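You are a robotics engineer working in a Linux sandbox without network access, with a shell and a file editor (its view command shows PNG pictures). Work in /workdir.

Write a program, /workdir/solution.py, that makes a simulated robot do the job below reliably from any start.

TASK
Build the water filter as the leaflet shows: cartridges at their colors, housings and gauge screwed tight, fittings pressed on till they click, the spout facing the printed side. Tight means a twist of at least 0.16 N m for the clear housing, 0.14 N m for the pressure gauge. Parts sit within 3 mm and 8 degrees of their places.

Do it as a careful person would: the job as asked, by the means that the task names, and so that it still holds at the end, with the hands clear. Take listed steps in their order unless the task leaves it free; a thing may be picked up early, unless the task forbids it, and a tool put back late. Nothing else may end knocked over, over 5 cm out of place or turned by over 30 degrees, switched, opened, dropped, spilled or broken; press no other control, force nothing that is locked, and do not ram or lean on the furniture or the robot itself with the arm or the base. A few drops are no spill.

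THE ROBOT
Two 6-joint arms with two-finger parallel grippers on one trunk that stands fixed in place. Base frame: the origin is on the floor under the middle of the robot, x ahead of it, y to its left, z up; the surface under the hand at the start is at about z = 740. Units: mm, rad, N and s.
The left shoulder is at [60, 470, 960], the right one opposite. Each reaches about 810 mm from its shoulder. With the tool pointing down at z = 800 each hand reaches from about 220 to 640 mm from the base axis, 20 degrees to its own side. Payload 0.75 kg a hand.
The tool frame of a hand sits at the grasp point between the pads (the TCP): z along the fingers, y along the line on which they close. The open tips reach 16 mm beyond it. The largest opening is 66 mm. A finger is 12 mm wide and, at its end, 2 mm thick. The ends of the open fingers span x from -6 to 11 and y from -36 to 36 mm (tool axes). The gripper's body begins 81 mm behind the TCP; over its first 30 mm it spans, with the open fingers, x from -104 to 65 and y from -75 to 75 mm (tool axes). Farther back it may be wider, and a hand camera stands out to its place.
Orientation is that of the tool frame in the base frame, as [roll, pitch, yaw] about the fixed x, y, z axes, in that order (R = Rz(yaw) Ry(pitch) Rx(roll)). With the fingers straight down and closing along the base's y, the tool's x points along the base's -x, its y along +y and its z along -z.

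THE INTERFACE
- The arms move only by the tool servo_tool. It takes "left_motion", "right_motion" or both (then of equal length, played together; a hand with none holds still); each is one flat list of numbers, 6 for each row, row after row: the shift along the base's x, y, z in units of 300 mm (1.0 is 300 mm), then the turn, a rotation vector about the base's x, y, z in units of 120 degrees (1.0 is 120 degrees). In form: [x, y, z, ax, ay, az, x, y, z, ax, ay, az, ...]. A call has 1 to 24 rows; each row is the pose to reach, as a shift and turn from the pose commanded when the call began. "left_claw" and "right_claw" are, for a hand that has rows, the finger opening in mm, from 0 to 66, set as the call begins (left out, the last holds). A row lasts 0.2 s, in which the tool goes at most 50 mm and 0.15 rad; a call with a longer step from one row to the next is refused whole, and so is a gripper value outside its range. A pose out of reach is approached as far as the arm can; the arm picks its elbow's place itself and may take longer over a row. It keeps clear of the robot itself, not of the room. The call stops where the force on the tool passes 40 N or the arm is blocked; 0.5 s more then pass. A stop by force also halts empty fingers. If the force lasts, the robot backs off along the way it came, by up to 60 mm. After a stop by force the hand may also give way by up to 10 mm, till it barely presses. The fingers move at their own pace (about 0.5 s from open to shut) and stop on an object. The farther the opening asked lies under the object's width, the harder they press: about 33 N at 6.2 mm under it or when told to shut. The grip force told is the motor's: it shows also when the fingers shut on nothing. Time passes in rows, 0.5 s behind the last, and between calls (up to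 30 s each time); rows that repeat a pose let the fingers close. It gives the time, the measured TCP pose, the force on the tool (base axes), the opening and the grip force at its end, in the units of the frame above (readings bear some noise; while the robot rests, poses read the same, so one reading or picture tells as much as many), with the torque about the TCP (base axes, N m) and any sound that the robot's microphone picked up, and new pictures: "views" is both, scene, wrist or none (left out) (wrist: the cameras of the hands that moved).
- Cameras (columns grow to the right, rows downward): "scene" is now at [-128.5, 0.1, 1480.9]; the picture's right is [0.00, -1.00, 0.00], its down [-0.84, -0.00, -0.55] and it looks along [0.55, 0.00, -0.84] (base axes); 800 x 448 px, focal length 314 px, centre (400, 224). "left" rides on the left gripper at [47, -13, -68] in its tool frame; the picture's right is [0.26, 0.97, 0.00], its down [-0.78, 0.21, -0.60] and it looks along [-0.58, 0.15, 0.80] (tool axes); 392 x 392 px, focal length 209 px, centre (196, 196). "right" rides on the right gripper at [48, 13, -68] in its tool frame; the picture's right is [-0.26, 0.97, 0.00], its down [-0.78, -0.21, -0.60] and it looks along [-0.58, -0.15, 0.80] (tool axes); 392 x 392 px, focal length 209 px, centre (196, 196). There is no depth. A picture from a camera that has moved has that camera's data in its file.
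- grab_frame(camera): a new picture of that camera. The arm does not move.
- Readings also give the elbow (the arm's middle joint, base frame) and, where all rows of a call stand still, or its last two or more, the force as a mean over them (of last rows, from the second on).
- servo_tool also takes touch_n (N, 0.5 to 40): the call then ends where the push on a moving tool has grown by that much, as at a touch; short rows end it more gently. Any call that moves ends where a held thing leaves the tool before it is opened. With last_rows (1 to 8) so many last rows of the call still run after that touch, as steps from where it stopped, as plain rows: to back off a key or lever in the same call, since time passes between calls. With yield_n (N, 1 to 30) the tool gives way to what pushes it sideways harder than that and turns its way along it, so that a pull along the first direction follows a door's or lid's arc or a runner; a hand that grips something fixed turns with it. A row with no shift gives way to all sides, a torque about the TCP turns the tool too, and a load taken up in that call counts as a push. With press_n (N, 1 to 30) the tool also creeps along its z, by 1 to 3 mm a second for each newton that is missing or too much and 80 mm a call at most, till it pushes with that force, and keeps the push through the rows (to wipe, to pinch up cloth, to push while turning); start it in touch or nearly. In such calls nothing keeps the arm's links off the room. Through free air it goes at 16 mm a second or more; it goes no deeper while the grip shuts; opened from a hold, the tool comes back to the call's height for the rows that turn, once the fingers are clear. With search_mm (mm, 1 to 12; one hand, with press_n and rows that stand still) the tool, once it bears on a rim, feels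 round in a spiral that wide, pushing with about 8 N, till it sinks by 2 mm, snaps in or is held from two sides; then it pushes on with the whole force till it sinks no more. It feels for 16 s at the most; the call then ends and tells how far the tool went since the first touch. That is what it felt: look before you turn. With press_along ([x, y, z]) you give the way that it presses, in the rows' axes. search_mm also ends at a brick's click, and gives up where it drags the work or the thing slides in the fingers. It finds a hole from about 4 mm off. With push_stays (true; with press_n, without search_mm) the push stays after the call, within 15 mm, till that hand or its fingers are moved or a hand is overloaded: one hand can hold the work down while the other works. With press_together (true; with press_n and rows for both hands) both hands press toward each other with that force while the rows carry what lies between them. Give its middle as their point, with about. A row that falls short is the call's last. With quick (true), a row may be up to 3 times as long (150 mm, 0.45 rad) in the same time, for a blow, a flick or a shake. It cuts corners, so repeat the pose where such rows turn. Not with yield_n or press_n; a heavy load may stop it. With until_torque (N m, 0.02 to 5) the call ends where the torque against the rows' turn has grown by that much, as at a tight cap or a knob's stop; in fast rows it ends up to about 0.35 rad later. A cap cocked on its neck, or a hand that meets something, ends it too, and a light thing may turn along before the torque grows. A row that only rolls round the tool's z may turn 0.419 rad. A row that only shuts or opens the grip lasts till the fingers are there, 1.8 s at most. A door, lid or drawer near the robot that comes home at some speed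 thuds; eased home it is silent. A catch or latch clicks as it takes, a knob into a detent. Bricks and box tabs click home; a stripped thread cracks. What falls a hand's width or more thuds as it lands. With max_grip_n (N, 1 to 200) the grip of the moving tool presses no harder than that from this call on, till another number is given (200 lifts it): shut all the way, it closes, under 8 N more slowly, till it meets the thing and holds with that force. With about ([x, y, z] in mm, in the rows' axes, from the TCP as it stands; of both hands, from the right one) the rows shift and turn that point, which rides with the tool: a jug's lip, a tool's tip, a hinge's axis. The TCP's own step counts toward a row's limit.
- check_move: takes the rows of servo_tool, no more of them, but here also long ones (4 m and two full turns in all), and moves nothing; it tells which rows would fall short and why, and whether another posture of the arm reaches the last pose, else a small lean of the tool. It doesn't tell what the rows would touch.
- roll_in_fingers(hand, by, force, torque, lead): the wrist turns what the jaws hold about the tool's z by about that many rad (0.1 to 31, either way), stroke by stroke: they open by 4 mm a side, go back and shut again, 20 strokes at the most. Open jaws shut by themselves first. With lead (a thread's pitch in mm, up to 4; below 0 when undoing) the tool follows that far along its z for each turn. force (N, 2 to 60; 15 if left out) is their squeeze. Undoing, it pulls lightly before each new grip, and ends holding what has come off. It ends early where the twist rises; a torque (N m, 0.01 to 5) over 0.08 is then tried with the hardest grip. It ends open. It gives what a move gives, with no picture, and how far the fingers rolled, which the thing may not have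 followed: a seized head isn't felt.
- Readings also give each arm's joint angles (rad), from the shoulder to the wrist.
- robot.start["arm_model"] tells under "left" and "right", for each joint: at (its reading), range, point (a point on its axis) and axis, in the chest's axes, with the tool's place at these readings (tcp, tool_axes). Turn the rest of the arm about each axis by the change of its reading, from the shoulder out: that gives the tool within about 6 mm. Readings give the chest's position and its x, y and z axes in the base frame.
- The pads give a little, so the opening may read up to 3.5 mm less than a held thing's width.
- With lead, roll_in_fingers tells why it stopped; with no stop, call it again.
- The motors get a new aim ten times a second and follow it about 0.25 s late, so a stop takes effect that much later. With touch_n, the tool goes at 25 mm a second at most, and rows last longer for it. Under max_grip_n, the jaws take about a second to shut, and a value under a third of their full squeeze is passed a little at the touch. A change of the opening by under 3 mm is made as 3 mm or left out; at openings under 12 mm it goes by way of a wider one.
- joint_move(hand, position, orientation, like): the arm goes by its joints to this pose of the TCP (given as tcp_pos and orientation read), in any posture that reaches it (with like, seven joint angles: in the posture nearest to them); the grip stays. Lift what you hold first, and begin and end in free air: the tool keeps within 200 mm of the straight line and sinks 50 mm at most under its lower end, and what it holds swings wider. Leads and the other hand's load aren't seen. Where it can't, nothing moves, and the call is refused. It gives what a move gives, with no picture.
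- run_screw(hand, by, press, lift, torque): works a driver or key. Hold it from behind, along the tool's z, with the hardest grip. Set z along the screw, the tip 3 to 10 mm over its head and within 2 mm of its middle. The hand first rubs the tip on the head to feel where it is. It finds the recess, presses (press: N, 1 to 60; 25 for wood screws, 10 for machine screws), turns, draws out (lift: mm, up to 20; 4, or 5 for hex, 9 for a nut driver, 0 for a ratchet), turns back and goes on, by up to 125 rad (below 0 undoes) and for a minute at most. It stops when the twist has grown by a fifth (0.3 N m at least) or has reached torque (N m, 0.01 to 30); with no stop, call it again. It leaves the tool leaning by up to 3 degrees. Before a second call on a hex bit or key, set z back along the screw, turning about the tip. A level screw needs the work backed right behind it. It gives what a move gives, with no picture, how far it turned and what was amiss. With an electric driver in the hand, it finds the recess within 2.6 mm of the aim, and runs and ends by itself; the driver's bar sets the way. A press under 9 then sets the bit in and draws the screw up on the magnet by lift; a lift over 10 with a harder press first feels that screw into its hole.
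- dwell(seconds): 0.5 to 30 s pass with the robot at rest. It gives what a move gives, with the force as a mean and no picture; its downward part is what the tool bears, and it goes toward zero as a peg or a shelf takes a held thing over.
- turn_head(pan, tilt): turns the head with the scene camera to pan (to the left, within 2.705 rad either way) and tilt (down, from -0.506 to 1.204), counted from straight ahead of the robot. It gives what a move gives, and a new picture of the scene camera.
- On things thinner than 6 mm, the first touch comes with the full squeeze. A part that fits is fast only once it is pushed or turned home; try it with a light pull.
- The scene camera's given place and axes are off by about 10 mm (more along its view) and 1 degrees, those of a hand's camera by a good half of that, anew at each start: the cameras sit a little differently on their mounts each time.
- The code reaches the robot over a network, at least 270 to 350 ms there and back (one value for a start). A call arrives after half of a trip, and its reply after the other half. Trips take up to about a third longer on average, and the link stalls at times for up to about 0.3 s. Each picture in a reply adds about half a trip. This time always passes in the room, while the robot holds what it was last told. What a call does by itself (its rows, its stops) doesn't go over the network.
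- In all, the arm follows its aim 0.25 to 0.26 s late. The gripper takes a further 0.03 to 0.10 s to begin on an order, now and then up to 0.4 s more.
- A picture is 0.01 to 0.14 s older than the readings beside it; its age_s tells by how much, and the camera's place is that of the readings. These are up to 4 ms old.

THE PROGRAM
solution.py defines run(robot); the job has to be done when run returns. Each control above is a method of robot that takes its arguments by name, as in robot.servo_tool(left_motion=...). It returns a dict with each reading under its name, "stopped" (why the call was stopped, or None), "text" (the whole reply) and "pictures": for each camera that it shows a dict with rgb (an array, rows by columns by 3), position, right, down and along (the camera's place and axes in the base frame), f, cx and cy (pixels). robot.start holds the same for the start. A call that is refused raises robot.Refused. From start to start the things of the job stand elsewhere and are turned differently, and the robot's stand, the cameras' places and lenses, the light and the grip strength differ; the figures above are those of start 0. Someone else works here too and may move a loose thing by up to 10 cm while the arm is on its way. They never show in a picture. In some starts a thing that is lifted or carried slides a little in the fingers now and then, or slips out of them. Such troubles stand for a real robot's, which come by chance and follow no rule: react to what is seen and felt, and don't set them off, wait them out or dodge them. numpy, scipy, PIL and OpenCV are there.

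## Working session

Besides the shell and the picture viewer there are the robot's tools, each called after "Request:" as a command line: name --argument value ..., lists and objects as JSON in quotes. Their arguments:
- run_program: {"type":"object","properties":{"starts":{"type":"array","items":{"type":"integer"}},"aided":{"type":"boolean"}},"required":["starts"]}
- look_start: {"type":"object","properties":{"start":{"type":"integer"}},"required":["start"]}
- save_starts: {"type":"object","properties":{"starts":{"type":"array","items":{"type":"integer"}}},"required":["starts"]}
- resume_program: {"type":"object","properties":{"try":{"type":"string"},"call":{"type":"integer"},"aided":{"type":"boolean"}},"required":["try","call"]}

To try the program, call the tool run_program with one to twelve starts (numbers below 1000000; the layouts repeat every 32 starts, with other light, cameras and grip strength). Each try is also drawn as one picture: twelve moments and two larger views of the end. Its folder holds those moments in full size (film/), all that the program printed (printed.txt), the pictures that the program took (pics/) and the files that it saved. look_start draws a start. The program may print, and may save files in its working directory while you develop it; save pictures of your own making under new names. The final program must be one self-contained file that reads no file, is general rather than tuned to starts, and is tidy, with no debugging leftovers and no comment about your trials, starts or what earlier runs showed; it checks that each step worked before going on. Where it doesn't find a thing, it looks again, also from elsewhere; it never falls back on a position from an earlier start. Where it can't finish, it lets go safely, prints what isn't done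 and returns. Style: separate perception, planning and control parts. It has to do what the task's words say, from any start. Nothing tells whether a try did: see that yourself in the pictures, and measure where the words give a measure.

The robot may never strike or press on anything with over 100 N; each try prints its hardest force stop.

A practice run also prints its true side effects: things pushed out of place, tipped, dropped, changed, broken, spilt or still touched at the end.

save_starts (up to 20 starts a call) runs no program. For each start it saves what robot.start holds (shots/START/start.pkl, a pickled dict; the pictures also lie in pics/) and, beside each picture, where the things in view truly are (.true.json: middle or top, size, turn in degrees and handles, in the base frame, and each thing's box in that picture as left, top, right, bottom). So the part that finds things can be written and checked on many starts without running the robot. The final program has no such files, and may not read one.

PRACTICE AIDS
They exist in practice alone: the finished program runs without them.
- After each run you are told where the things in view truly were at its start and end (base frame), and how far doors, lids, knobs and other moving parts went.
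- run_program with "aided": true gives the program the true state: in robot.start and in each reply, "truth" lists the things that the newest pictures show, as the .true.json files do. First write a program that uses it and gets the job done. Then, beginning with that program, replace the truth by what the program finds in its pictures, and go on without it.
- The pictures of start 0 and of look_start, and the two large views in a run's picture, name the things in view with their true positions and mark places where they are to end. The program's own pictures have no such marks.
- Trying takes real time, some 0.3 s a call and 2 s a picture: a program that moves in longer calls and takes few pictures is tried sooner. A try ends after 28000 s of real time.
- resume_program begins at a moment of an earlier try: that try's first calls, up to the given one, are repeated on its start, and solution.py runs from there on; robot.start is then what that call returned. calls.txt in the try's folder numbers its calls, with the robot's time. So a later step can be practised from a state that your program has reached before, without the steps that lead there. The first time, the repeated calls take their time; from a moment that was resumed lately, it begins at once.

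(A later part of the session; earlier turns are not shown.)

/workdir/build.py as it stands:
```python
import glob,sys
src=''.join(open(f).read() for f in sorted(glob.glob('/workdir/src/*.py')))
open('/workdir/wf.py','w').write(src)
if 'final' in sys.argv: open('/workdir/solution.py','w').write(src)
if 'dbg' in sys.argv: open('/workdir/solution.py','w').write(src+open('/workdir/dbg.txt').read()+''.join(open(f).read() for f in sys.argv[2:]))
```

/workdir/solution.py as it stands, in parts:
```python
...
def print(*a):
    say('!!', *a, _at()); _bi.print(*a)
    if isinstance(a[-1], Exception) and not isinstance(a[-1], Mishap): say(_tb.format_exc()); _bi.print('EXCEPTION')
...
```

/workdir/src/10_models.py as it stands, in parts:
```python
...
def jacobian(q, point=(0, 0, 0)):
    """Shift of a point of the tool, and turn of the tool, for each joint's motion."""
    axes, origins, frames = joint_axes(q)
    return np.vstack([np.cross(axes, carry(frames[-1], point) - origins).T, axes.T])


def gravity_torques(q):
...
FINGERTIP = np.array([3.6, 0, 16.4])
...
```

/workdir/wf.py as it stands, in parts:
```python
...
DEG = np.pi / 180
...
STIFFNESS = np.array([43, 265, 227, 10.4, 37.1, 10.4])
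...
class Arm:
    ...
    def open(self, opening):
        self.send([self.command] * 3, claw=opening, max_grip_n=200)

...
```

```bash
cd /workdir; for s in 74 87 84; do echo == $s; grep -E "PRESS|^      f[0-9]|STOP|!!" runs/046_start$s/t.txt | cut -c1-175; done
```

```text
== 74
    PRESS {'along': 0.1, 'steer': 0.0} L45 [-26.  26. 120. -82.  34. 132.] [279 p38 761s]
      f6 tip [-1.3 -0.6 -0.7] rot [ 0.6  0.6 -0.9] F [-0.9 -0.2 11.6] dq [-0.1 -0.1 -0.1  1.2 -0.2 -0.1] lead [-0.2  0.6  0.2  0.9 -0.6  0.1] 
      f9 tip [-1.1 -0.6 -0.7] rot [ 1.   0.9 -1.2] F [ 0.6  6.1 13.5] dq [-0.2 -0.2 -0.1  1.6 -0.5 -0.1] lead [-0.1  0.9  0.4  1.5 -0.7  0.1] 
      f12 tip [-1.4 -1.5 -1.4] rot [ 1.2  1.5 -1.5] F [ 4.9  2.2 14.4] dq [-0.4 -0.3 -0.2  2.5 -0.9 -0.7] lead [-0.   1.3  0.6  1.6 -0.7  0.7] CLICK
    PRESS {'along': 0.0, 'steer': 0.0} L45 [-26.  26. 120. -81.  35. 132.] [302 p40 786s]
      f6 tip [-0.1  0.1 -0.5] rot [ 0.7  0.5 -0.9] F [ 2.8 -4.  11.4] dq [-0.1 -0.  -0.3  1.1 -0.2  0.1] lead [ 0.2  0.5  0.4  1.2 -0.6 -0.1] 
      f9 tip [-0.1  0.1 -0.6] rot [ 1.2  0.9 -1.2] F [ 3.2 -1.9 15.1] dq [-0.3 -0.1 -0.3  1.4 -0.6  0.1] lead [ 0.3  0.9  0.6  2.  -0.7 -0.1] 
      f12 tip [-0.7 -0.4 -0.6] rot [ 1.5  1.2 -1.8] F [ 7.3  0.6 16. ] dq [-0.3 -0.3 -0.3  2.3 -0.7 -0.1] lead [ 0.4  1.3  0.8  2.3 -1.   0. ] 
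      f15 tip [-0.9 -0.5 -0.7] rot [ 1.7  1.5 -2.1] F [ 9.5  1.5 18.8] dq [-0.4 -0.3 -0.4  2.8 -0.8 -0.3] lead [ 0.5  1.6  1.1  2.9 -1.3  0.2] 
      f18 tip [-1.  -0.5 -0.9] rot [ 2.   1.6 -2.3] F [11.2  5.  22.1] dq [-0.5 -0.3 -0.4  3.  -1.  -0.2] lead [ 0.5  1.9  1.3  3.8 -1.5  0.1] 
      f21 tip [-1.4 -0.9 -0.7] rot [ 2.7  2.3 -3.1] F [15.9  6.  23.7] dq [-0.7 -0.6 -0.5  4.2 -1.4 -0.4] lead [ 0.7  2.5  1.6  3.7 -1.5  0.4] 
      f24 tip [-1.6 -1.2 -0.8] rot [ 3.3  2.8 -3.5] F [19.2  6.7 26.4] dq [-0.9 -0.8 -0.5  4.8 -1.8 -0.4] lead [ 1.   2.9  1.8  4.2 -1.5  0.4] 
      f27 tip [-2.1 -1.4 -1. ] rot [ 3.8  3.3 -4. ] F [19.7  5.5 28.6] dq [-1.1 -1.  -0.5  5.7 -2.3 -0.7] lead [ 1.2  3.4  2.   4.5 -1.4  0.7] 
      f30 tip [-2.6 -1.6 -1.1] rot [ 4.   3.5 -4.2] F [21.1  5.3 33. ] dq [-1.1 -1.  -0.5  6.1 -2.3 -0.8] lead [ 1.2  3.8  2.2  5.2 -1.8  0.7] 
      STOP stopped in row 2 (left hand): the force on the tool passed its limit at 54 N (the readings
    PRESS {'along': 0.25, 'steer': 0.0} L46 [-26.  27. 120. -82.  35. 133.] [342 p41 820s]
      f6 tip [ 0.8  0.1 -0. ] rot [ 0.3  0.3 -0.6] F [-1.5  0.5 11.9] dq [-0.1  0.1 -0.4  0.9 -0.  -0.4] lead [-0.4  0.4  0.4  0.9 -0.7  0.3] 
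      f9 tip [ 1.   0.1 -0.1] rot [ 0.8  0.6 -0.8] F [-1.1  3.8 17.4] dq [-0.4 -0.1 -0.4  1.2 -0.5 -0.3] lead [-0.4  0.8  0.6  1.5 -0.6  0.2] 
      f12 tip [ 0.9 -0.1 -0.2] rot [ 1.3  1.  -1.2] F [ 2.6  4.5 15.4] dq [-0.5 -0.2 -0.3  1.6 -0.8 -0.2] lead [-0.5  1.2  0.7  2.1 -0.6  0.1] 
      f15 tip [ 0.9 -0.4 -0.2] rot [ 1.6  1.3 -1.6] F [ 2.9  6.3 16.6] dq [-0.7 -0.3 -0.4  2.3 -1.1 -0.4] lead [-0.5  1.6  1.   2.3 -0.7  0.4] 
      f18 tip [ 0.9 -0.8 -0.3] rot [ 2.1  1.7 -2. ] F [ 5.1  6.4 19.6] dq [-0.8 -0.4 -0.4  2.7 -1.4 -0.3] lead [-0.6  2.   1.1  2.7 -0.7  0.3] 
      f21 tip [ 0.9 -1.3 -0.4] rot [ 2.6  2.1 -2.7] F [ 4.9  5.9 21.6] dq [-1.  -0.6 -0.5  3.6 -1.7 -0.5] lead [-0.6  2.4  1.4  2.8 -0.7  0.4] 
      f24 tip [ 1.  -1.3 -0.4] rot [ 2.9  2.2 -3.1] F [ 5.7  7.4 26.7] dq [-1.1 -0.6 -0.6  3.8 -1.7 -0.3] lead [-0.8  2.6  1.6  3.4 -1.   0.2] 
      f27 tip [ 1.  -1.5 -0.6] rot [ 3.2  2.7 -3.5] F [ 6.6  9.3 27.9] dq [-1.2 -0.6 -0.8  4.9 -1.9 -0.9] lead [-0.8  3.   2.   3.3 -1.1  0.8] 
      f30 tip [ 1.1 -1.4 -0.6] rot [ 3.8  2.9 -4. ] F [ 9.9 13.1 31.1] dq [-1.4 -0.7 -0.8  5.1 -2.1 -0.5] lead [-0.9  3.3  2.2  4.  -1.2  0.4] 
      f33 tip [ 1.2 -1.8 -0.7] rot [ 4.5  3.6 -4.4] F [ 7.8 13.1 33.1] dq [-1.7 -0.9 -0.8  6.  -2.9 -0.8] lead [-0.8  3.8  2.3  4.  -0.9  0.7] 
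      STOP stopped in row 2 (left hand): the force on the tool passed its limit at 52 N (the readings
    PRESS {'along': 0.1, 'steer': 0.6} L45 [-26.  26. 120. -82.  36. 132.] [377 p42 852s]
      f6 tip [ 0.2 -0.1 -0.4] rot [ 0.5  0.7 -0.8] F [-1.9 -0.9 12.5] dq [-0.2 -0.1 -0.3  1.4 -0.3 -0.6] lead [ 0.   0.5  0.5  0.6 -0.5  0.6] 
      f9 tip [ 0.3 -0.2 -0.3] rot [ 0.8  0.6 -1.1] F [ 1.  -0.2 16.2] dq [-0.2 -0.  -0.4  1.4 -0.3 -0.2] lead [-0.   0.8  0.9  0.7 -0.7  0.6] 
      f12 tip [ 0.2 -0.2 -0.5] rot [ 1.2  0.4 -1.3] F [ 4.1  6.7 19.6] dq [-0.2 -0.  -0.2  0.8 -0.3  0.8] lead [-0.   1.2  1.1  1.5 -0.9 -0.3] 
      f15 tip [ 0.1 -0.  -0.7] rot [ 1.   0.7 -0.8] F [ 5.4  5.4 18.8] dq [-0.3 -0.1 -0.1  0.8 -0.7  0.3] lead [ 0.1  1.6  1.2  2.  -0.7 -0.2] 
      f18 tip [ 0.2 -0.  -0.7] rot [ 1.1  0.6 -0.7] F [ 7.8  4.7 23.1] dq [-0.3 -0.1  0.   0.4 -0.7  0.7] lead [ 0.2  2.   1.3  2.9 -0.7 -0.7] 
      f21 tip [-0.1 -0.2 -0.8] rot [ 0.9  0.7 -0.7] F [12.9  6.4 22.2] dq [-0.3 -0.2 -0.   0.7 -0.8  0.2] lead [ 0.3  2.5  1.5  3.3 -0.6 -0.6] 
      f24 tip [-0.6 -0.3 -0.7] rot [ 0.9  0.7 -0.9] F [13.7  6.2 25. ] dq [-0.2 -0.2 -0.1  1.1 -0.5  0. ] lead [ 0.3  2.9  1.8  3.5 -0.7 -0.4] 
      f27 tip [-0.8 -0.4 -0.7] rot [ 1.   0.8 -0.9] F [15.1  9.9 28.7] dq [-0.2 -0.2 -0.   1.1 -0.6  0.1] lead [ 0.4  3.4  2.   3.8 -0.7 -0.4] 
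      f30 tip [-1.  -0.5 -0.8] rot [ 1.   0.8 -0.9] F [19.7 12.1 29. ] dq [-0.2 -0.2 -0.   1.1 -0.6  0.2] lead [ 0.5  3.8  2.3  4.  -0.7 -0.3] 
      STOP stopped in row 2 (left hand): the force on the tool passed its limit at 47 N (the readings
    PRESS {'along': -0.1, 'steer': 0.0} L45 [-26.  26. 120. -82.  36. 132.] [415 p43 884s]
      f6 tip [-0.2  0.  -0.1] rot [ 0.3  0.3 -0.6] F [ 3.  -1.1 11. ] dq [-0.  -0.  -0.2  0.8  0.  -0.1] lead [ 0.3  0.4  0.3  1.5 -1.   0.1] 
      f9 tip [-0.6 -0.1 -0.2] rot [ 0.7  0.8 -1.3] F [ 7.5  0.1 13.3] dq [-0.1 -0.1 -0.4  2.  -0.2 -0.6] lead [ 0.5  0.8  0.8  1.5 -1.3  0.5] 
      f12 tip [-0.8 -0.1 -0.3] rot [ 1.4  1.  -1.8] F [11.9  5.6 14.7] dq [-0.2 -0.2 -0.4  2.2 -0.4  0.1] lead [ 0.7  1.2  0.9  2.6 -1.5 -0.1] 
      f15 tip [-1.6 -0.5 -0.7] rot [ 1.9  1.8 -2.2] F [11.5  0.7 19.1] dq [-0.5 -0.5 -0.4  3.4 -1.1 -0.6] lead [ 1.   1.7  1.1  2.6 -1.3  0.6] 
      f18 tip [-2.7 -0.5 -0.6] rot [ 2.1  2.3 -2.6] F [14.2  1.4 21.8] dq [-0.5 -0.6 -0.5  4.5 -1.3 -1.2] lead [ 1.1  2.2  1.4  2.7 -1.5  1.2] 
      f21 tip [-2.9 -0.5 -0.7] rot [ 2.5  2.6 -2.8] F [17.3  2.6 25.2] dq [-0.6 -0.7 -0.5  4.7 -1.5 -1.2] lead [ 1.3  2.6  1.6  3.6 -1.7  1.1] 
      f24 tip [-3.2 -0.7 -0.8] rot [ 3.1  2.9 -3.4] F [18.7 -0.1 29. ] dq [-0.7 -0.8 -0.5  5.2 -1.7 -0.8] lead [ 1.5  3.   1.8  4.3 -2.   0.7] 
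      f27 tip [-3.4 -0.8 -1. ] rot [ 3.6  3.5 -4. ] F [22.4  0.3 32.1] dq [-0.9 -1.  -0.6  6.3 -2.1 -1.3] lead [ 1.8  3.4  2.2  4.5 -2.   1.2] 
      STOP stopped in row 2 (left hand): the force on the tool passed its limit at 53 N (the readings
!! Not done, or not surely: inlet elbow, red port cap, green flow knob, pressure gauge, rubber seal of stage 1, rubber seal of stage 2, rubber seal of stage 3, white cartridge
== 87
    PRESS {'along': 0.1, 'steer': 0.0} L46 [-26.  43.  84. -58.  60. 114.] [378 p58 915s]
      f6 tip [-1.3 -0.9 -0.5] rot [ 0.9  1.6 -1.4] F [ 0.3 -0.2 14.7] dq [-0.4 -0.3 -0.3  2.1 -0.2 -0.2] lead [-0.1  0.6  0.3  1.5 -0.5  0.2] 
      f9 tip [-1.6 -1.6 -0.8] rot [ 1.6  2.5 -2.1] F [ 0.5 -0.  18. ] dq [-0.6 -0.6 -0.1  3.1 -0.7 -0.1] lead [ 0.1  1.2  0.4  2.4 -0.4  0.1] 
      f12 tip [-1.5 -1.7 -0.9] rot [ 2.2  3.6 -2.7] F [ 3.5  6.2 21.9] dq [-1.  -0.9 -0.2  4.3 -1.1 -0.3] lead [ 0.3  1.8  0.7  3.1 -0.3  0.4] 
      f15 tip [-1.2 -1.9 -0.8] rot [ 2.9  4.6 -3.5] F [ 6.4  8.5 25.1] dq [-1.4 -1.2 -0.3  5.5 -1.5 -0.5] lead [ 0.5  2.4  1.   3.8 -0.2  0.5] 
      f18 tip [-1.2 -2.3 -1.1] rot [ 3.5  5.5 -4.3] F [ 9.4  9.1 30.6] dq [-1.7 -1.3 -0.3  6.6 -1.8 -0.4] lead [ 0.7  2.9  1.2  4.7 -0.2  0.4] 
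      f21 tip [-1.1 -2.6 -1. ] rot [ 4.3  6.6 -5.3] F [10.3 11.2 33.9] dq [-2.1 -1.6 -0.5  7.9 -2.1 -0.4] lead [ 1.   3.5  1.5  5.2 -0.2  0.5] 
      STOP stopped in row 2 (left hand): the force on the tool passed its limit at 46 N (the readings
!! Mishap: the spout does not click [390 p58 927s]
    PRESS {'along': 0.1, 'steer': 0.0} L46 [-28.  37.  97. -69.  46. 113.] [508 p70 1094s]
      f6 tip [-0.3 -0.4 -0.4] rot [ 1.1  1.  -1. ] F [ 2.5  5.6 14.3] dq [-0.3 -0.2 -0.1  1.4 -0.6  0. ] lead [ 0.   0.7  0.2  1.8 -0.1 -0. ] 
      f9 tip [-1.3 -0.6 -1. ] rot [ 1.8  1.8 -2. ] F [ 1.4 -0.9 17.4] dq [-0.5 -0.3 -0.4  3.  -0.6 -0.3] lead [ 0.   1.1  0.7  1.8 -0.3  0.3] 
      f12 tip [-1.3 -0.8 -1.1] rot [ 2.4  2.4 -2.5] F [ 5.1  2.6 19.2] dq [-0.7 -0.4 -0.5  4.  -0.9 -0.5] lead [ 0.1  1.6  1.   2.4 -0.3  0.5] 
      f15 tip [-0.8 -0.8 -1.2] rot [ 3.3  2.8 -3. ] F [10.   9.1 22.9] dq [-0.9 -0.6 -0.4  4.4 -1.4 -0.1] lead [ 0.3  2.   1.1  3.5 -0.1  0.1] CLICK
    PRESS {'along': 0.0, 'steer': 0.0} L45 [-28.  38.  95. -67.  48. 112.] [539 p72 1120s]
      f6 tip [-0.1 -0.1 -0.2] rot [ 1.   1.  -1.2] F [ 4.6  6.  12.5] dq [-0.3 -0.1 -0.4  1.7 -0.2 -0.1] lead [ 0.3  0.6  0.5  1.8 -0.4  0.2] 
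      f9 tip [-0.3 -0.8 -0. ] rot [ 1.8  1.9 -1.9] F [ 5.3  1.6 15.6] dq [-0.6 -0.5 -0.3  3.  -0.7 -0.4] lead [ 0.6  1.3  0.6  2.3 -0.2  0.5] 
      f12 tip [-0.5 -0.8 -0.1] rot [ 2.4  2.4 -2.5] F [11.6  9.9 18.3] dq [-0.8 -0.6 -0.4  3.8 -0.9 -0.3] lead [ 0.8  1.7  0.9  3.2 -0.3  0.4] 
      f15 tip [-0.7 -1.2 -0.2] rot [ 3.1  2.9 -3.1] F [12.3  6.  22.1] dq [-0.9 -0.7 -0.5  4.6 -1.1 -0.3] lead [ 1.   2.2  1.2  4.1 -0.4  0.4] 
      f18 tip [-1.5 -2.  -0.1] rot [ 4.1  4.  -4.1] F [18.2 14.2 25.6] dq [-1.3 -1.1 -0.4  6.2 -1.6 -0.5] lead [ 1.3  2.9  1.4  4.3 -0.2  0.5] 
      f21 tip [-2.  -2.3 -0. ] rot [ 4.6  4.4 -4.8] F [18.   7.1 29.6] dq [-1.4 -1.2 -0.4  6.9 -1.7 -0.3] lead [ 1.4  3.3  1.6  5.3 -0.4  0.4] 
      STOP stopped in row 2 (left hand): the force on the tool passed its limit at 45 N (the readings
    PRESS {'along': 0.25, 'steer': 0.0} L45 [-26.  44.  84. -57.  61. 114.] [566 p73 1141s]
      f6 tip [ 0.2 -0.2 -0.3] rot [ 0.8  1.2 -1.3] F [ 0.1  3.5 13.7] dq [-0.4 -0.1 -0.5  1.6 -0.1 -0.1] lead [-0.4  0.5  0.5  1.8 -0.4  0.1] 
      f9 tip [ 0.2 -0.8 -0.4] rot [ 1.5  2.3 -2. ] F [ 1.5  6.4 16.5] dq [-0.7 -0.5 -0.4  2.8 -0.6 -0. ] lead [-0.4  1.2  0.6  2.3 -0.2  0.1] 
      f12 tip [ 0.5 -1.  -0.5] rot [ 2.3  3.3 -2.9] F [ 1.9  5.6 20. ] dq [-1.1 -0.7 -0.5  4.  -0.9 -0.1] lead [-0.3  1.7  0.9  2.7 -0.2  0.1] 
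      f15 tip [ 0.5 -1.2 -0.6] rot [ 2.6  4.1 -3.6] F [ 2.2  4.6 25.4] dq [-1.4 -0.8 -0.8  5.1 -0.9 -0.4] lead [-0.4  2.2  1.4  3.4 -0.4  0.5] 
      f18 tip [ 0.6 -1.5 -0.3] rot [ 3.4  5.1 -4.3] F [ 2.9  9.3 29.7] dq [-1.7 -1.1 -0.7  6.2 -1.5 -0.4] lead [-0.4  2.9  1.5  4.  -0.1  0.5] 
      f21 tip [ 0.7 -1.7 -0.2] rot [ 4.1  6.  -5.1] F [ 4.3 13.6 34.3] dq [-2.1 -1.4 -0.8  7.3 -1.7 -0.4] lead [-0.4  3.4  1.8  4.5 -0.2  0.4] 
      STOP stopped in row 2 (left hand): the force on the tool passed its limit at 47 N (the readings
    PRESS {'along': 0.1, 'steer': 0.6} L45 [-28.  38.  95. -67.  47. 112.] [596 p74 1165s]
      f6 tip [-0.1 -0.1 -0.4] rot [ 0.9  0.9 -1. ] F [ 2.3  0.4 11.6] dq [-0.3 -0.1 -0.4  1.6 -0.2 -0.3] lead [-0.   0.5  0.4  1.6 -0.4  0.3] 
      f9 tip [-0.  -0.1 -0.3] rot [ 1.6  1.2 -1.5] F [ 7.2  9.3 14.1] dq [-0.4 -0.2 -0.3  1.9 -0.5  0.2] lead [ 0.1  1.1  0.8  1.9 -0.2  0. ] 
      f12 tip [-0.1 -0.3 -0.2] rot [ 1.6  1.1 -1.5] F [11.4 11.2 18.4] dq [-0.4 -0.3 -0.1  1.6 -0.6  0.6] lead [ 0.2  1.6  1.1  2.7 -0.2 -0.4] 
      f15 tip [-0.3 -0.4 -0.3] rot [ 1.5  1.2 -1.3] F [14.2 18.7 21.1] dq [-0.4 -0.3 -0.1  1.7 -0.7  0.3] lead [ 0.3  2.1  1.4  3.2 -0.2 -0.3] 
      f18 tip [-0.3 -0.8 -0.2] rot [ 1.3  1.3 -1.2] F [14.4 14.8 23.7] dq [-0.4 -0.4 -0.   1.8 -0.7 -0.1] lead [ 0.4  2.7  1.7  3.6 -0.1 -0. ] 
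      f21 tip [-0.6 -1.  -0.2] rot [ 1.5  1.2 -1.3] F [18.4 21.5 28.2] dq [-0.4 -0.4  0.1  1.7 -0.7  0.3] lead [ 0.5  3.2  2.   4.1 -0.  -0.2] 
      STOP stopped in row 2 (left hand): the force on the tool passed its limit at 40 N (the readings
    PRESS {'along': -0.1, 'steer': 0.0} L46 [-28.  38.  95. -67.  48. 113.] [631 p75 1194s]
      f6 tip [-1.  -0.4 -0.1] rot [ 0.7  0.8 -1. ] F [ 5.7 -0.1 11.5] dq [-0.1 -0.1 -0.2  1.4  0.  -0. ] lead [ 0.4  0.6  0.2  2.4 -0.7  0. ] 
      f9 tip [-2.5 -1.  -0.3] rot [ 1.4  1.9 -2. ] F [ 5.6 -2.3 16.3] dq [-0.3 -0.4 -0.4  3.4 -0.2 -0.7] lead [ 0.8  1.2  0.6  2.3 -0.8  0.7] 
      f12 tip [-2.6 -1.1 -0.5] rot [ 2.4  2.8 -2.6] F [11.9  6.  19.5] dq [-0.6 -0.7 -0.4  4.4 -0.8 -0.7] lead [ 1.2  1.8  0.8  3.1 -0.5  0.7] 
      f15 tip [-3.7 -1.7 -0.4] rot [ 3.   3.2 -3.4] F [13.8  4.  22.6] dq [-0.6 -0.8 -0.3  5.2 -0.8 -0.3] lead [ 1.4  2.3  1.   4.2 -0.9  0.3] 
      f18 tip [-4.  -2.2 -0.3] rot [ 3.7  3.8 -4.1] F [16.4  2.5 27.8] dq [-0.9 -1.1 -0.3  6.1 -1.1 -0.3] lead [ 1.7  2.9  1.2  5.1 -0.9  0.3] 
      f21 tip [-5.3 -2.3 -0.4] rot [ 4.2  4.8 -4.7] F [19.   3.1 32.4] dq [-1.  -1.3 -0.4  7.7 -1.3 -1. ] lead [ 2.   3.4  1.5  5.4 -1.   1. ] 
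      STOP stopped in row 2 (left hand): the force on the tool passed its limit at 49 N (the readings
!! Not done, or not surely: inlet elbow, red port cap, green flow knob, pressure gauge, rubber seal of stage 1, rubber seal of stage 2, rubber seal of stage 3, white cartridge
== 84
    PRESS {'along': 0.1, 'steer': 0.0} L45 [ 46.  59.  52.  50.  51. -83.] [252 p38 711s]
      f6 tip [-1.4  0.5 -1. ] rot [-1.5  1.5  1. ] F [ 2.  -4.  12.1] dq [ 0.3 -0.3  0.  -2.2 -0.1  0. ] lead [ 0.   0.7  0.2 -1.2  0.4 -0.1] 
      f9 tip [-2.   1.  -0.8] rot [-2.3  2.3  1.7] F [ 1.3  0.1 13.6] dq [ 0.5 -0.5 -0.1 -3.4 -0.   0.1] lead [-0.   1.3  0.5 -1.8  0.5 -0.1] 
      f12 tip [-2.   1.7 -1. ] rot [-3.2  3.2  2.4] F [ 9.1 -8.6 17.5] dq [ 0.8 -0.6 -0.2 -4.9  0.   0.2] lead [-0.2  1.8  0.9 -2.2  0.5 -0.2] 
      f15 tip [-2.3  2.3 -0.9] rot [-4.1  4.   3.1] F [ 8.9 -6.9 21.7] dq [ 1.1 -0.8 -0.2 -6.1 -0.1  0.2] lead [-0.3  2.5  1.1 -2.8  0.7 -0.2] 
      f18 tip [-2.8  3.2 -1. ] rot [-4.9  4.8  3.8] F [ 16.  -13.6  24.1] dq [ 1.3 -1.  -0.2 -7.3  0.   0.1] lead [-0.4  3.1  1.4 -3.3  0.7 -0.1] 
      STOP stopped in row 2 (right hand): the force on the tool passed its limit at 40 N (the reading
!! Mishap: the spout does not click [263 p38 721s]
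    PRESS {'along': 0.1, 'steer': 0.0} L46 [ 50.  52.  67.  51.  31. -72.] [309 p40 766s]
      f6 tip [-0.9  0.6 -0.3] rot [-1.2  0.6  1. ] F [ 2.  -1.5 11. ] dq [ 0.1 -0.1 -0.  -1.5  0.1 -0. ] lead [ 0.1  0.5  0.2 -0.8  0.4  0.1] 
      f9 tip [-0.8  0.8 -0.5] rot [-1.7  0.6  1.6] F [ 5.6 -4.  13.2] dq [ 0.2 -0.1  0.  -1.5  0.1 -0.8] lead [ 0.1  0.9  0.5 -1.9  0.7  0.9] 
      f12 tip [-1.9  1.3 -0.8] rot [-2.5  1.5  2. ] F [ 3.7 -2.  15.1] dq [ 0.4 -0.3 -0.  -3.6  0.2  0.4] lead [ 0.   1.5  0.8 -1.   0.8 -0.3] 
      f15 tip [-1.9  1.5 -0.8] rot [-3.1  1.4  2.6] F [14.1 -8.2 18.2] dq [ 0.4 -0.3  0.  -3.6  0.1 -0.5] lead [ 0.1  2.   1.  -2.1  1.1  0.6] 
      f18 tip [-2.4  2.2 -1. ] rot [-3.5  1.9  2.7] F [15.1 -8.7 18.9] dq [ 0.6 -0.4  0.  -4.9  0.1  0.4] lead [-0.   2.5  1.3 -1.9  1.3 -0.3] CLICK
    PRESS {'along': 0.0, 'steer': 0.0} L45 [ 47.  58.  54.  51.  49. -83.] [363 p42 817s]
      f6 tip [-0.1  0.2 -0.1] rot [-1.3  1.   0.8] F [ 5.6 -2.4 12.6] dq [ 0.3 -0.2 -0.1 -1.6 -0.2  0. ] lead [-0.3  0.6  0.3 -2.1  0.4  0.1] 
      f9 tip [-1.   0.8  0.1] rot [-2.2  2.   1.5] F [ 4.6  0.8 13.8] dq [ 0.5 -0.5 -0.1 -3.2 -0.1  0.3] lead [-0.5  1.3  0.5 -2.4  0.5 -0.2] 
      f12 tip [-1.8  1.  -0.2] rot [-3.1  2.9  2.1] F [ 6.4  1.2 17. ] dq [ 0.8 -0.6 -0.3 -4.7 -0.1  0.5] lead [-0.8  1.9  0.9 -2.8  0.6 -0.4] 
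      f15 tip [-2.1  1.  -0.3] rot [-3.9  3.7  2.6] F [11.4 -2.7 20.8] dq [ 1.  -0.7 -0.5 -6.  -0.1  0.7] lead [-1.   2.4  1.4 -3.4  0.7 -0.6] 
      f18 tip [-2.6  1.4 -0.2] rot [-4.8  4.6  3.3] F [12.3 -2.3 23.6] dq [ 1.2 -0.9 -0.6 -7.5 -0.   1. ] lead [-1.2  3.   1.8 -3.8  0.7 -0.9] 
      STOP stopped in row 2 (right hand): the force on the tool passed its limit at 40 N (the reading
    PRESS {'along': 0.25, 'steer': 0.0} L46 [ 47.  58.  54.  51.  49. -82.] [393 p43 844s]
      f6 tip [ 0.2  0.5 -0. ] rot [-1.1  0.6  0.7] F [ 2.1 -5.1 10.8] dq [ 0.2 -0.2  0.  -1.1 -0.2 -0.3] lead [ 0.5  0.5  0.1 -1.9  0.4  0.4] 
      f9 tip [0.  1.1 0.2] rot [-2.   1.5  1.4] F [ 10.8 -13.   13.2] dq [ 0.5 -0.4 -0.1 -2.6 -0.2 -0. ] lead [ 0.5  1.1  0.5 -2.   0.5  0.1] 
      f12 tip [-0.6  2.3 -0.2] rot [-3.   2.3  2.1] F [ 11.5 -15.3  15. ] dq [ 0.8 -0.6  0.1 -3.8 -0.3 -0.2] lead [ 0.6  1.8  0.5 -2.3  0.8  0.3] 
      f15 tip [-0.7  2.8  0.1] rot [-3.8  3.2  2.6] F [ 14.  -18.   19.1] dq [ 1.1 -0.9  0.1 -5.2 -0.4  0.1] lead [ 0.6  2.5  0.8 -2.4  0.9 -0.1] 
      f18 tip [-0.7  2.9  0.1] rot [-4.7  4.   3. ] F [ 0.7 -1.3 24.2] dq [ 1.3 -1.  -0.  -6.6 -0.6  0.5] lead [ 0.7  3.   1.1 -2.6  1.2 -0.4] 
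      f21 tip [-0.6  2.9  0.1] rot [-5.4  4.7  3.5] F [ 5.2 -8.7 26.8] dq [ 1.6 -1.1 -0.3 -7.8 -0.6  0.8] lead [ 0.7  3.5  1.7 -2.9  1.3 -0.7] 
      f24 tip [-0.8  2.7 -0. ] rot [-6.4  5.6  3.8] F [ 2.7 -4.7 29.3] dq [ 1.9 -1.2 -0.3 -9.4 -0.8  1.3] lead [ 0.8  4.   2.  -2.9  1.6 -1.2] 
      f27 tip [-0.8  2.7 -0. ] rot [-6.8  5.8  4.3] F [ 11.4 -16.   33.4] dq [ 1.9 -1.2 -0.6 -9.8 -0.6  1. ] lead [ 1.   4.4  2.5 -4.1  1.5 -0.9] 
      STOP stopped in row 2 (right hand): the force on the tool passed its limit at 47 N (the reading
    PRESS {'along': 0.1, 'steer': 0.6} L45 [ 47.  58.  55.  51.  48. -83.] [435 p44 877s]
      f6 tip [-0.   0.3 -0. ] rot [-1.1  1.1  0.6] F [ 10.8 -12.3   9.4] dq [ 0.3 -0.2 -0.2 -1.9 -0.1  0.5] lead [-0.   0.5  0.3 -1.5  0.4 -0.4] 
      f9 tip [-0.   0.8 -0.2] rot [-1.6  1.4  1.1] F [-0.2  4.9 13.6] dq [ 0.4 -0.2 -0.2 -2.3 -0.1  0.3] lead [-0.2  1.1  0.8 -1.6  0.6 -0.5] 
      f12 tip [-0.1  1.  -0.2] rot [-1.8  1.4  1.3] F [ 14.7 -12.6  15.9] dq [ 0.5 -0.3 -0.2 -2.4 -0.1  0. ] lead [-0.3  1.6  1.4 -1.9  0.7 -0.5] 
      f15 tip [-0.2  1.2 -0.2] rot [-1.8  1.3  1.4] F [ 13.6 -12.3  18.6] dq [ 0.4 -0.3 -0.  -2.1 -0.1 -0.3] lead [-0.4  2.1  1.9 -2.3  0.7 -0.3] 
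      STOP stopped in row 2 (right hand): the force on the tool passed its limit at 40 N (the reading
    PRESS {'along': -0.1, 'steer': 0.0} L45 [ 50.  52.  66.  51.  32. -73.] [460 p45 900s]
      f6 tip [-0.1  0.1 -0.1] rot [-1.   0.6  0.7] F [-0.9  4.7 10.1] dq [ 0.2 -0.  -0.3 -1.6  0.1  0.4] lead [-0.4  0.5  0.5 -1.1  0.5 -0.2] 
      f9 tip [-0.8  0.3 -0. ] rot [-1.6  0.9  1.4] F [ 8.9 -3.  11.4] dq [ 0.2 -0.1 -0.3 -2.4  0.3  0.3] lead [-0.5  1.   0.8 -1.7  0.5 -0.1] 
      f12 tip [-1.5  0.4 -0.2] rot [-2.4  1.5  2. ] F [12.3 -3.4 15.1] dq [ 0.3 -0.2 -0.5 -3.8  0.4  0.5] lead [-0.7  1.5  1.2 -1.8  0.6 -0.4] 
      f15 tip [-2.1  0.5 -0.3] rot [-2.9  1.8  2.4] F [18.9 -7.4 17. ] dq [ 0.4 -0.3 -0.4 -4.4  0.5  0.5] lead [-0.9  2.   1.5 -2.5  0.8 -0.3] 
      f18 tip [-3.4  0.7  0. ] rot [-3.7  2.4  2.9] F [14.9 -0.6 20.6] dq [ 0.5 -0.5 -0.4 -5.9  0.6  1. ] lead [-1.1  2.7  1.7 -2.4  0.9 -0.9] 
      f21 tip [-4.2  0.9 -0.2] rot [-4.7  2.9  3.8] F [ 29.  -11.9  22.7] dq [ 0.6 -0.6 -0.3 -7.   0.6  0.7] lead [-1.3  3.3  2.  -2.7  1.1 -0.6] 
      STOP stopped in row 2 (right hand): the force on the tool passed its limit at 40 N (the reading
!! Not done, or not surely: inlet elbow, red port cap, green flow knob, pressure gauge, rubber seal of stage 1, rubber seal of stage 2, rubber seal of stage 3, white cartridge
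```

```bash
cd /workdir && for s in 91 35 37 38; do echo == $s; grep -E "STEP|PRESS|!!|pick|drag|measure" runs/046_start$s/t.txt | cut -c1-150 | head -24; done
```

```text
== 91
  pick blue cap left cost 2.6 grasp 7 w 22 lean 0>0 to [355. 600.] rest 0 [70 p22 391s]
  pick blue cap left cost 2.5 grasp 7 w 22 lean 0>0 to [475. 600.] rest 0 [91 p26 442s]
  drag left [581.4  47.7] [481.4 307.7] turn 0 lean 30 [109 p29 471s]
    dragged [1.2 0.2 0.  0.  0.  0.1] [142 p30 532s]
STEP spout    [146 p31 542s]
  pick spout right cost 11.8 grasp 25 w 34 lean 12>12 to [ 447.2 -159.6] rest 1 [149 p33 562s]
STEP spout    [167 p35 590s]
  pick spout right cost 11.9 grasp 25 w 34 lean 12>12 to [ 447.2 -159.6] rest 1 [174 p37 608s]
STEP spout    [199 p39 642s]
  pick spout right cost 11.9 grasp 25 w 34 lean 12>12 to [ 447.2 -159.6] rest 1 [206 p41 659s]
STEP spout    [231 p43 690s]
  pick spout right cost 11.9 grasp 25 w 34 lean 12>12 to [ 447.2 -159.6] rest 1 [238 p45 707s]
STEP spout    [262 p47 734s]
  pick spout right cost 11.9 grasp 25 w 34 lean 12>12 to [ 447.2 -159.6] rest 1 [269 p49 749s]
STEP spout    [291 p51 778s]
  pick spout right cost 11.9 grasp 25 w 34 lean 12>12 to [ 447.2 -159.6] rest 1 [298 p53 793s]
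STEP spout    [320 p55 822s]
  pick spout right cost 11.9 grasp 25 w 34 lean 12>12 to [ 447.2 -159.6] rest 1 [327 p57 836s]
STEP spout    [349 p59 863s]
  pick spout right cost 11.9 grasp 25 w 34 lean 12>12 to [ 447.2 -159.6] rest 1 [356 p61 878s]
STEP spout    [379 p63 909s]
  pick spout right cost 11.9 grasp 25 w 34 lean 12>12 to [ 447.2 -159.6] rest 1 [386 p65 924s]
STEP spout    [409 p67 953s]
  pick spout right cost 11.9 grasp 25 w 34 lean 12>12 to [ 447.2 -159.6] rest 1 [416 p69 967s]
== 35
  pick blue cap left cost 2.7 grasp 6 w 22 lean 10>10 to [460. 585.] rest 0 [60 p21 383s]
  pick inlet elbow right cost 6.4 grasp 73 w 38.4 lean 30>60 to [ 295. -600.] rest 0 [82 p25 448s]
  drag right [430.1 -41.1] [335.  44.] turn -100 lean 10 [106 p28 493s]
    dragged [-0.   2.   0.   0.   0.  -0.5] [137 p29 540s]
STEP spout    [141 p30 565s]
  pick spout right cost 28.5 grasp 23 w 34 lean 41>55 to [520. -15.] rest 0 [144 p32 583s]
STEP spout    [169 p34 621s]
  pick spout left cost 5.9 grasp 81 w 34 lean 45>45 to [346.3 183.2] rest None [175 p36 634s]
STEP spout part   [208 p39 684s]
    measure p40 spout ok share 0.75 n81 [ 0.1 -0.2  0.2  0.2  0.1 -7.1] notruth
STEP spout part seen  [211 p40 695s]
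!! Mishap: no hand reaches the spout [211 p40 695s]
STEP spout part seen  [216 p40 703s]
!! Mishap: no hand reaches the spout [216 p40 703s]
STEP spout part seen  [216 p40 703s]
!! Mishap: no hand reaches the spout [216 p40 703s]
STEP spout part seen  [216 p40 703s]
!! Mishap: no hand reaches the spout [216 p40 703s]
STEP spout part seen  [216 p40 703s]
!! Mishap: no hand reaches the spout [216 p40 704s]
STEP spout part seen  [216 p40 704s]
!! Mishap: no hand reaches the spout [216 p40 704s]
STEP spout part seen  [216 p40 704s]
!! Mishap: no hand reaches the spout [216 p40 704s]
== 37
  pick blue cap left cost 2.5 grasp 7 w 22 lean 0>0 to [550. 600.] rest 0 [68 p22 346s]
  drag left [499.6 157.7] [497.6 248.2] turn -20 lean 0 [91 p25 379s]
    dragged [0.5 0.4 0.  0.  0.  0. ] [120 p26 429s]
STEP spout    [123 p27 443s]
  pick spout right cost 29.0 grasp 23 w 34 lean 41>55 to [ 340. -165.] rest 0 [126 p29 463s]
STEP spout    [145 p31 498s]
  pick spout left cost 7.0 grasp 81 w 34 lean 45>45 to [588.2 343.4] rest None [152 p33 516s]
STEP spout part   [185 p36 563s]
    measure p37 spout ok share 0.79 n113 [-0.  -0.1  0.4 -0.3 -0.  -5. ] notruth
STEP spout part seen  [188 p37 578s]
!! Mishap: no hand reaches the spout [188 p37 578s]
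STEP spout part seen  [193 p37 586s]
!! Mishap: no hand reaches the spout [193 p37 586s]
STEP spout part seen  [193 p37 586s]
!! Mishap: no hand reaches the spout [193 p37 587s]
STEP spout part seen  [193 p37 587s]
!! Mishap: no hand reaches the spout [193 p37 588s]
STEP spout part seen  [193 p37 588s]
!! Mishap: no hand reaches the spout [193 p37 588s]
STEP spout part seen  [193 p37 588s]
!! Mishap: no hand reaches the spout [193 p37 589s]
STEP spout part seen  [193 p37 589s]
!! Mishap: no hand reaches the spout [193 p37 589s]
STEP spout part seen  [193 p37 589s]
== 38
  drag left [369.  -15.8] [366.5  -7.8] turn -70 lean 10 [59 p19 353s]
    dragged [ 1.3 -0.3  0.   0.   0.   0.2] [89 p20 398s]
  drag left [372.3   2.5] [332.3  22.5] turn 0 lean 0 [93 p21 416s]
    dragged [-0.1  1.1  0.   0.   0.  -0.1] [122 p22 472s]
STEP spout    [126 p23 485s]
  pick spout right cost 26.8 grasp 23 w 34 lean 41>55 to [ 445. -600.] rest 0 [129 p25 498s]
STEP spout    [149 p27 529s]
  pick spout right cost 5.2 grasp 95 w 34 lean 45>45 to [404.5 131.9] rest None [154 p29 540s]
STEP spout part   [196 p32 599s]
    measure p33 spout ok share 0.88 n111 [-0.1 -0.1 -0.4 -0.1  0.1  3.3] notruth
STEP spout part seen  [202 p33 613s]
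!! Mishap: no hand reaches the spout [202 p33 614s]
STEP spout part seen  [208 p33 621s]
!! Mishap: no hand reaches the spout [208 p33 621s]
STEP spout part seen  [208 p33 621s]
!! Mishap: no hand reaches the spout [208 p33 621s]
STEP spout part seen  [208 p33 621s]
!! Mishap: no hand reaches the spout [208 p33 622s]
STEP spout part seen  [208 p33 622s]
!! Mishap: no hand reaches the spout [208 p33 622s]
STEP spout part seen  [208 p33 622s]
!! Mishap: no hand reaches the spout [208 p33 622s]
STEP spout part seen  [208 p33 622s]
!! Mishap: no hand reaches the spout [208 p33 622s]
```

```bash
cd /workdir && cat > t99.py <<'E'
from dv import *
import re
np.set_printoptions(precision=2,suppress=True,linewidth=220)
def C(d): return {int(l.split()[0]):(l.split()[1],np.array(l.split()[2:],float)) for l in open(d+'/c.txt')}
d='runs/'+sys.argv[1]; c=C(d)
for n in range(int(sys.argv[2]),int(sys.argv[3])):
    if n in c:
        v=c[n][1]; q=v[6:12]*DEG; J=jacobian(q); J[:3]/=1000
        tau=-J.T@v[12:18]
        lead=(v[:6]-v[6:12])
        w=gravity_torques(q); middle = w * (0, -0.16, -0.09, -0.56, -0.3, 0) + (0, -0.17, 0, 0, 0, 0)
        print(n,'tau_read',tau,'K lead',STIFFNESS*(lead-middle)*DEG,'JtFz',(jacobian(q,FINGERTIP)[:3].T@(0,0,-1))/100)
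E
python3 t99.py 046_start74 302 313; python3 t99.py 046_start74 377 388;  python3 t99.py 046_start87 566 574; sed -n 1,75p src/10_models.py
```

```text
302 tau_read [ 0.66  4.26  0.29  0.07 -1.33 -0.04] K lead [ 0.06  7.19  0.16  0.07  0.04 -0.03] JtFz [ 0.    4.37  2.5   0.68 -0.87 -0.  ]
303 tau_read [ 1.78  4.77  2.17  0.94 -1.55  0.19] K lead [ 0.13  7.74  2.51  0.25 -0.49 -0.02] JtFz [ 0.    4.37  2.5   0.68 -0.84 -0.  ]
304 tau_read [ 1.42  6.61  3.83  1.5  -2.1   0.3 ] K lead [ 0.26  9.6   3.33  0.39 -0.5  -0.02] JtFz [ 0.    4.38  2.51  0.67 -0.83 -0.  ]
305 tau_read [ 1.95  7.67  5.77  2.07 -2.34  0.31] K lead [ 0.29 11.48  4.27  0.44 -0.71  0.  ] JtFz [ 0.    4.37  2.51  0.67 -0.81 -0.  ]
306 tau_read [ 2.28  9.19  7.24  2.53 -2.58  0.36] K lead [ 0.34 13.06  5.32  0.55 -0.88  0.04] JtFz [ 0.    4.37  2.51  0.67 -0.79 -0.  ]
307 tau_read [ 1.57 11.06  9.44  3.25 -2.5   0.58] K lead [ 0.39 14.48  6.14  0.72 -1.06  0.02] JtFz [ 0.    4.37  2.51  0.67 -0.78 -0.  ]
308 tau_read [ 2.65 12.31 11.27  3.77 -2.72  0.58] K lead [ 0.55 16.95  7.22  0.7  -1.05  0.07] JtFz [ 0.    4.37  2.52  0.67 -0.74 -0.  ]
309 tau_read [ 3.39 13.92 12.98  4.28 -3.03  0.61] K lead [ 0.72 19.13  7.88  0.8  -1.01  0.07] JtFz [ 0.    4.38  2.53  0.66 -0.72 -0.  ]
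310 tau_read [ 3.59 14.87 13.4   4.45 -2.85  0.7 ] K lead [ 0.87 21.27  8.71  0.85 -0.99  0.12] JtFz [ 0.    4.38  2.54  0.65 -0.69 -0.  ]
311 tau_read [ 4.12 16.73 14.6   4.97 -3.53  0.85] K lead [ 0.87 22.86  9.52  0.97 -1.22  0.13] JtFz [ 0.    4.37  2.54  0.65 -0.67 -0.  ]
377 tau_read [ 0.5   4.7  -0.05  0.01 -1.43 -0.02] K lead [-0.07  7.98  0.46  0.03 -0.18  0.01] JtFz [ 0.    4.36  2.48  0.68 -0.88 -0.  ]
378 tau_read [-0.27  5.14  2.38  0.91 -1.42  0.19] K lead [ 0.01  7.86  2.73  0.14 -0.38  0.1 ] JtFz [ 0.    4.36  2.49  0.68 -0.85 -0.  ]
379 tau_read [ 0.23  7.04  4.1   1.29 -1.45  0.15] K lead [-0.01  9.37  4.28  0.16 -0.55  0.11] JtFz [ 0.    4.36  2.49  0.68 -0.85 -0.  ]
380 tau_read [-0.55  9.57  7.81  1.95 -1.53 -0.04] K lead [-0.02 10.86  5.06  0.3  -0.68 -0.05] JtFz [ 0.    4.36  2.49  0.68 -0.86 -0.  ]
381 tau_read [ 0.    9.33  7.62  2.21 -1.75  0.13] K lead [ 0.09 12.96  5.79  0.39 -0.54 -0.03] JtFz [ 0.    4.36  2.5   0.67 -0.85 -0.  ]
382 tau_read [ 0.67 11.42  9.09  2.59 -1.92  0.11] K lead [ 0.17 14.92  6.15  0.56 -0.5  -0.13] JtFz [ 0.    4.36  2.5   0.67 -0.86 -0.  ]
383 tau_read [ 1.44 11.78 10.63  3.19 -1.89  0.22] K lead [ 0.25 17.06  6.88  0.63 -0.44 -0.11] JtFz [ 0.    4.36  2.5   0.67 -0.85 -0.  ]
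384 tau_read [ 1.57 13.11 11.5   3.51 -2.01  0.26] K lead [ 0.25 19.04  7.93  0.66 -0.54 -0.08] JtFz [ 0.    4.36  2.49  0.67 -0.85 -0.  ]
385 tau_read [ 0.86 15.37 14.    4.1  -1.96  0.21] K lead [ 0.33 21.06  8.92  0.71 -0.51 -0.07] JtFz [ 0.    4.36  2.49  0.67 -0.85 -0.  ]
386 tau_read [ 1.57 16.04 15.66  4.58 -2.14  0.26] K lead [ 0.38 22.93  9.98  0.75 -0.54 -0.06] JtFz [ 0.    4.35  2.49  0.67 -0.85 -0.  ]
566 tau_read [ 0.6   4.11 -0.33  0.03 -1.98 -0.09] K lead [-0.12  9.26  0.39  0.06 -0.08 -0.01] JtFz [ 0.    5.07  2.57  1.24 -0.7   0.  ]
567 tau_read [-0.68  7.31  4.51  2.06 -0.46  0.09] K lead [-0.28  9.47  2.95  0.37 -0.32  0.02] JtFz [ 0.    5.08  2.58  1.22 -0.66  0.  ]
568 tau_read [-0.7   9.12  6.18  2.75 -0.12  0.16] K lead [-0.27 12.63  3.33  0.47 -0.17  0.02] JtFz [ 0.    5.08  2.59  1.2  -0.62  0.  ]
569 tau_read [-0.3  10.83  6.91  3.05 -0.42  0.11] K lead [-0.24 15.1   4.82  0.54 -0.15  0.03] JtFz [ 0.    5.09  2.61  1.18 -0.58 -0.  ]
570 tau_read [-0.07 13.47  8.06  3.68 -0.76  0.18] K lead [-0.31 16.98  6.65  0.66 -0.31  0.09] JtFz [ 0.    5.09  2.61  1.17 -0.56 -0.  ]
571 tau_read [-0.79 16.26 10.7   4.48 -0.09  0.23] K lead [-0.28 20.26  6.96  0.77 -0.14  0.08] JtFz [ 0.    5.09  2.63  1.15 -0.52 -0.  ]
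572 tau_read [-1.08 19.3  13.44  5.32  0.6   0.22] K lead [-0.29 22.7   8.15  0.87 -0.15  0.08] JtFz [ 0.    5.1   2.64  1.13 -0.49 -0.  ]


# ========================================================================================== models

SHOULDER = {'left': pose(60, 470, 960), 'right': pose(60, -470, 960)}
JOINT_SIGN = {'left': np.array([-1, 1, 1, -1, 1, -1]), 'right': np.ones(6)}
JOINT_LOW = np.array([-3.054, -1.815, 0.035, -3.054, -1.832, -3.054])
JOINT_HIGH = np.array([3.054, 1.2217, 3.106, 3.054, 2.199, 3.054])
ELBOW_OFFSET, LINK, HAND_LENGTH = 60.0, 300.0, 200.0
MAX_OPENING = 66.0


def links(q):
    """Frames of the six links and of the tool, seen from the shoulder."""
    q = np.moveaxis(np.asarray(q), -1, 0)
    waist = rot_z(q[0])
    upper = waist @ rot_y(q[1])
    fore = upper @ pose(ELBOW_OFFSET, 0, LINK) @ rot_y(q[2])
    roll = fore @ pose(z=LINK) @ rot_z(q[3])
    pitch = roll @ rot_y(q[4])
    hand = pitch @ rot_z(q[5])
    return waist, upper, fore, roll, pitch, hand, hand @ pose(z=HAND_LENGTH)


def forward(q):
    return links(q)[-1]


def solve_arm(T):
    """Joint angles (elbow up, wrist bent down) for tool poses seen from the shoulder; NaN out of reach."""
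    wrist = T[..., :3, 3] - HAND_LENGTH * T[..., :3, 2]
    upper, offset = np.hypot(ELBOW_OFFSET, LINK), np.arctan2(ELBOW_OFFSET, LINK)
    cosine = (length(wrist) ** 2 - upper ** 2 - LINK ** 2) / (2 * upper * LINK)
    bend = np.arccos(np.where(np.abs(cosine) <= 1, cosine, np.nan))
    q1 = np.arctan2(wrist[..., 1], wrist[..., 0])
    q2 = (np.arctan2(length(wrist[..., :2]), wrist[..., 2]) - offset
          - np.arctan2(LINK * np.sin(bend), upper + LINK * np.cos(bend)))
    q3 = bend + offset
    M = rot_y(-q2 - q3) @ rot_z(-q1) @ T
    return np.stack([q1, q2, q3, np.arctan2(M[..., 1, 2], M[..., 0, 2]), np.arccos(np.clip(M[..., 2, 2], -1, 1)),
                     np.arctan2(M[..., 2, 1], -M[..., 2, 0])], -1)


def joint_axes(q):
    frames = links(q)
    axes = np.array([F[:3, k] for F, k in zip(frames, (2, 1, 1, 2, 1, 2))])
    return axes, np.array([F[:3, 3] for F in frames[:6]]), frames


def jacobian(q, point=(0, 0, 0)):
    """Shift of a point of the tool, and turn of the tool, for each joint's motion."""
    axes, origins, frames = joint_axes(q)
    return np.vstack([np.cross(axes, carry(frames[-1], point) - origins).T, axes.T])


def gravity_torques(q):
    axes, origins, frames = joint_axes(q)
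    torques = np.zeros(6)
    for kg, link, centre in ((0.79, 1, (20, 0, 227)), (0.74, 2, (0, 0, 186)), (0.115, 4, (0, 0, 45)),
                             (0.75, 5, (-10, 0, 100))):
        moments = np.cross(carry(frames[link], centre) - origins, (0, 0, -9.81e-3 * kg))
        torques[:link + 1] += (axes * moments).sum(1)[:link + 1]
    return torques


@dataclass(eq=False)
class Solid:
    """A convex piece of a thing. Only sharp ones have an outline that can be measured."""
    vertices: np.ndarray
    material: str
    sharp: bool = True

    @cached_property
    def planes(self):
        return np.unique(ConvexHull(self.vertices).equations.round(5), axis=0)
```

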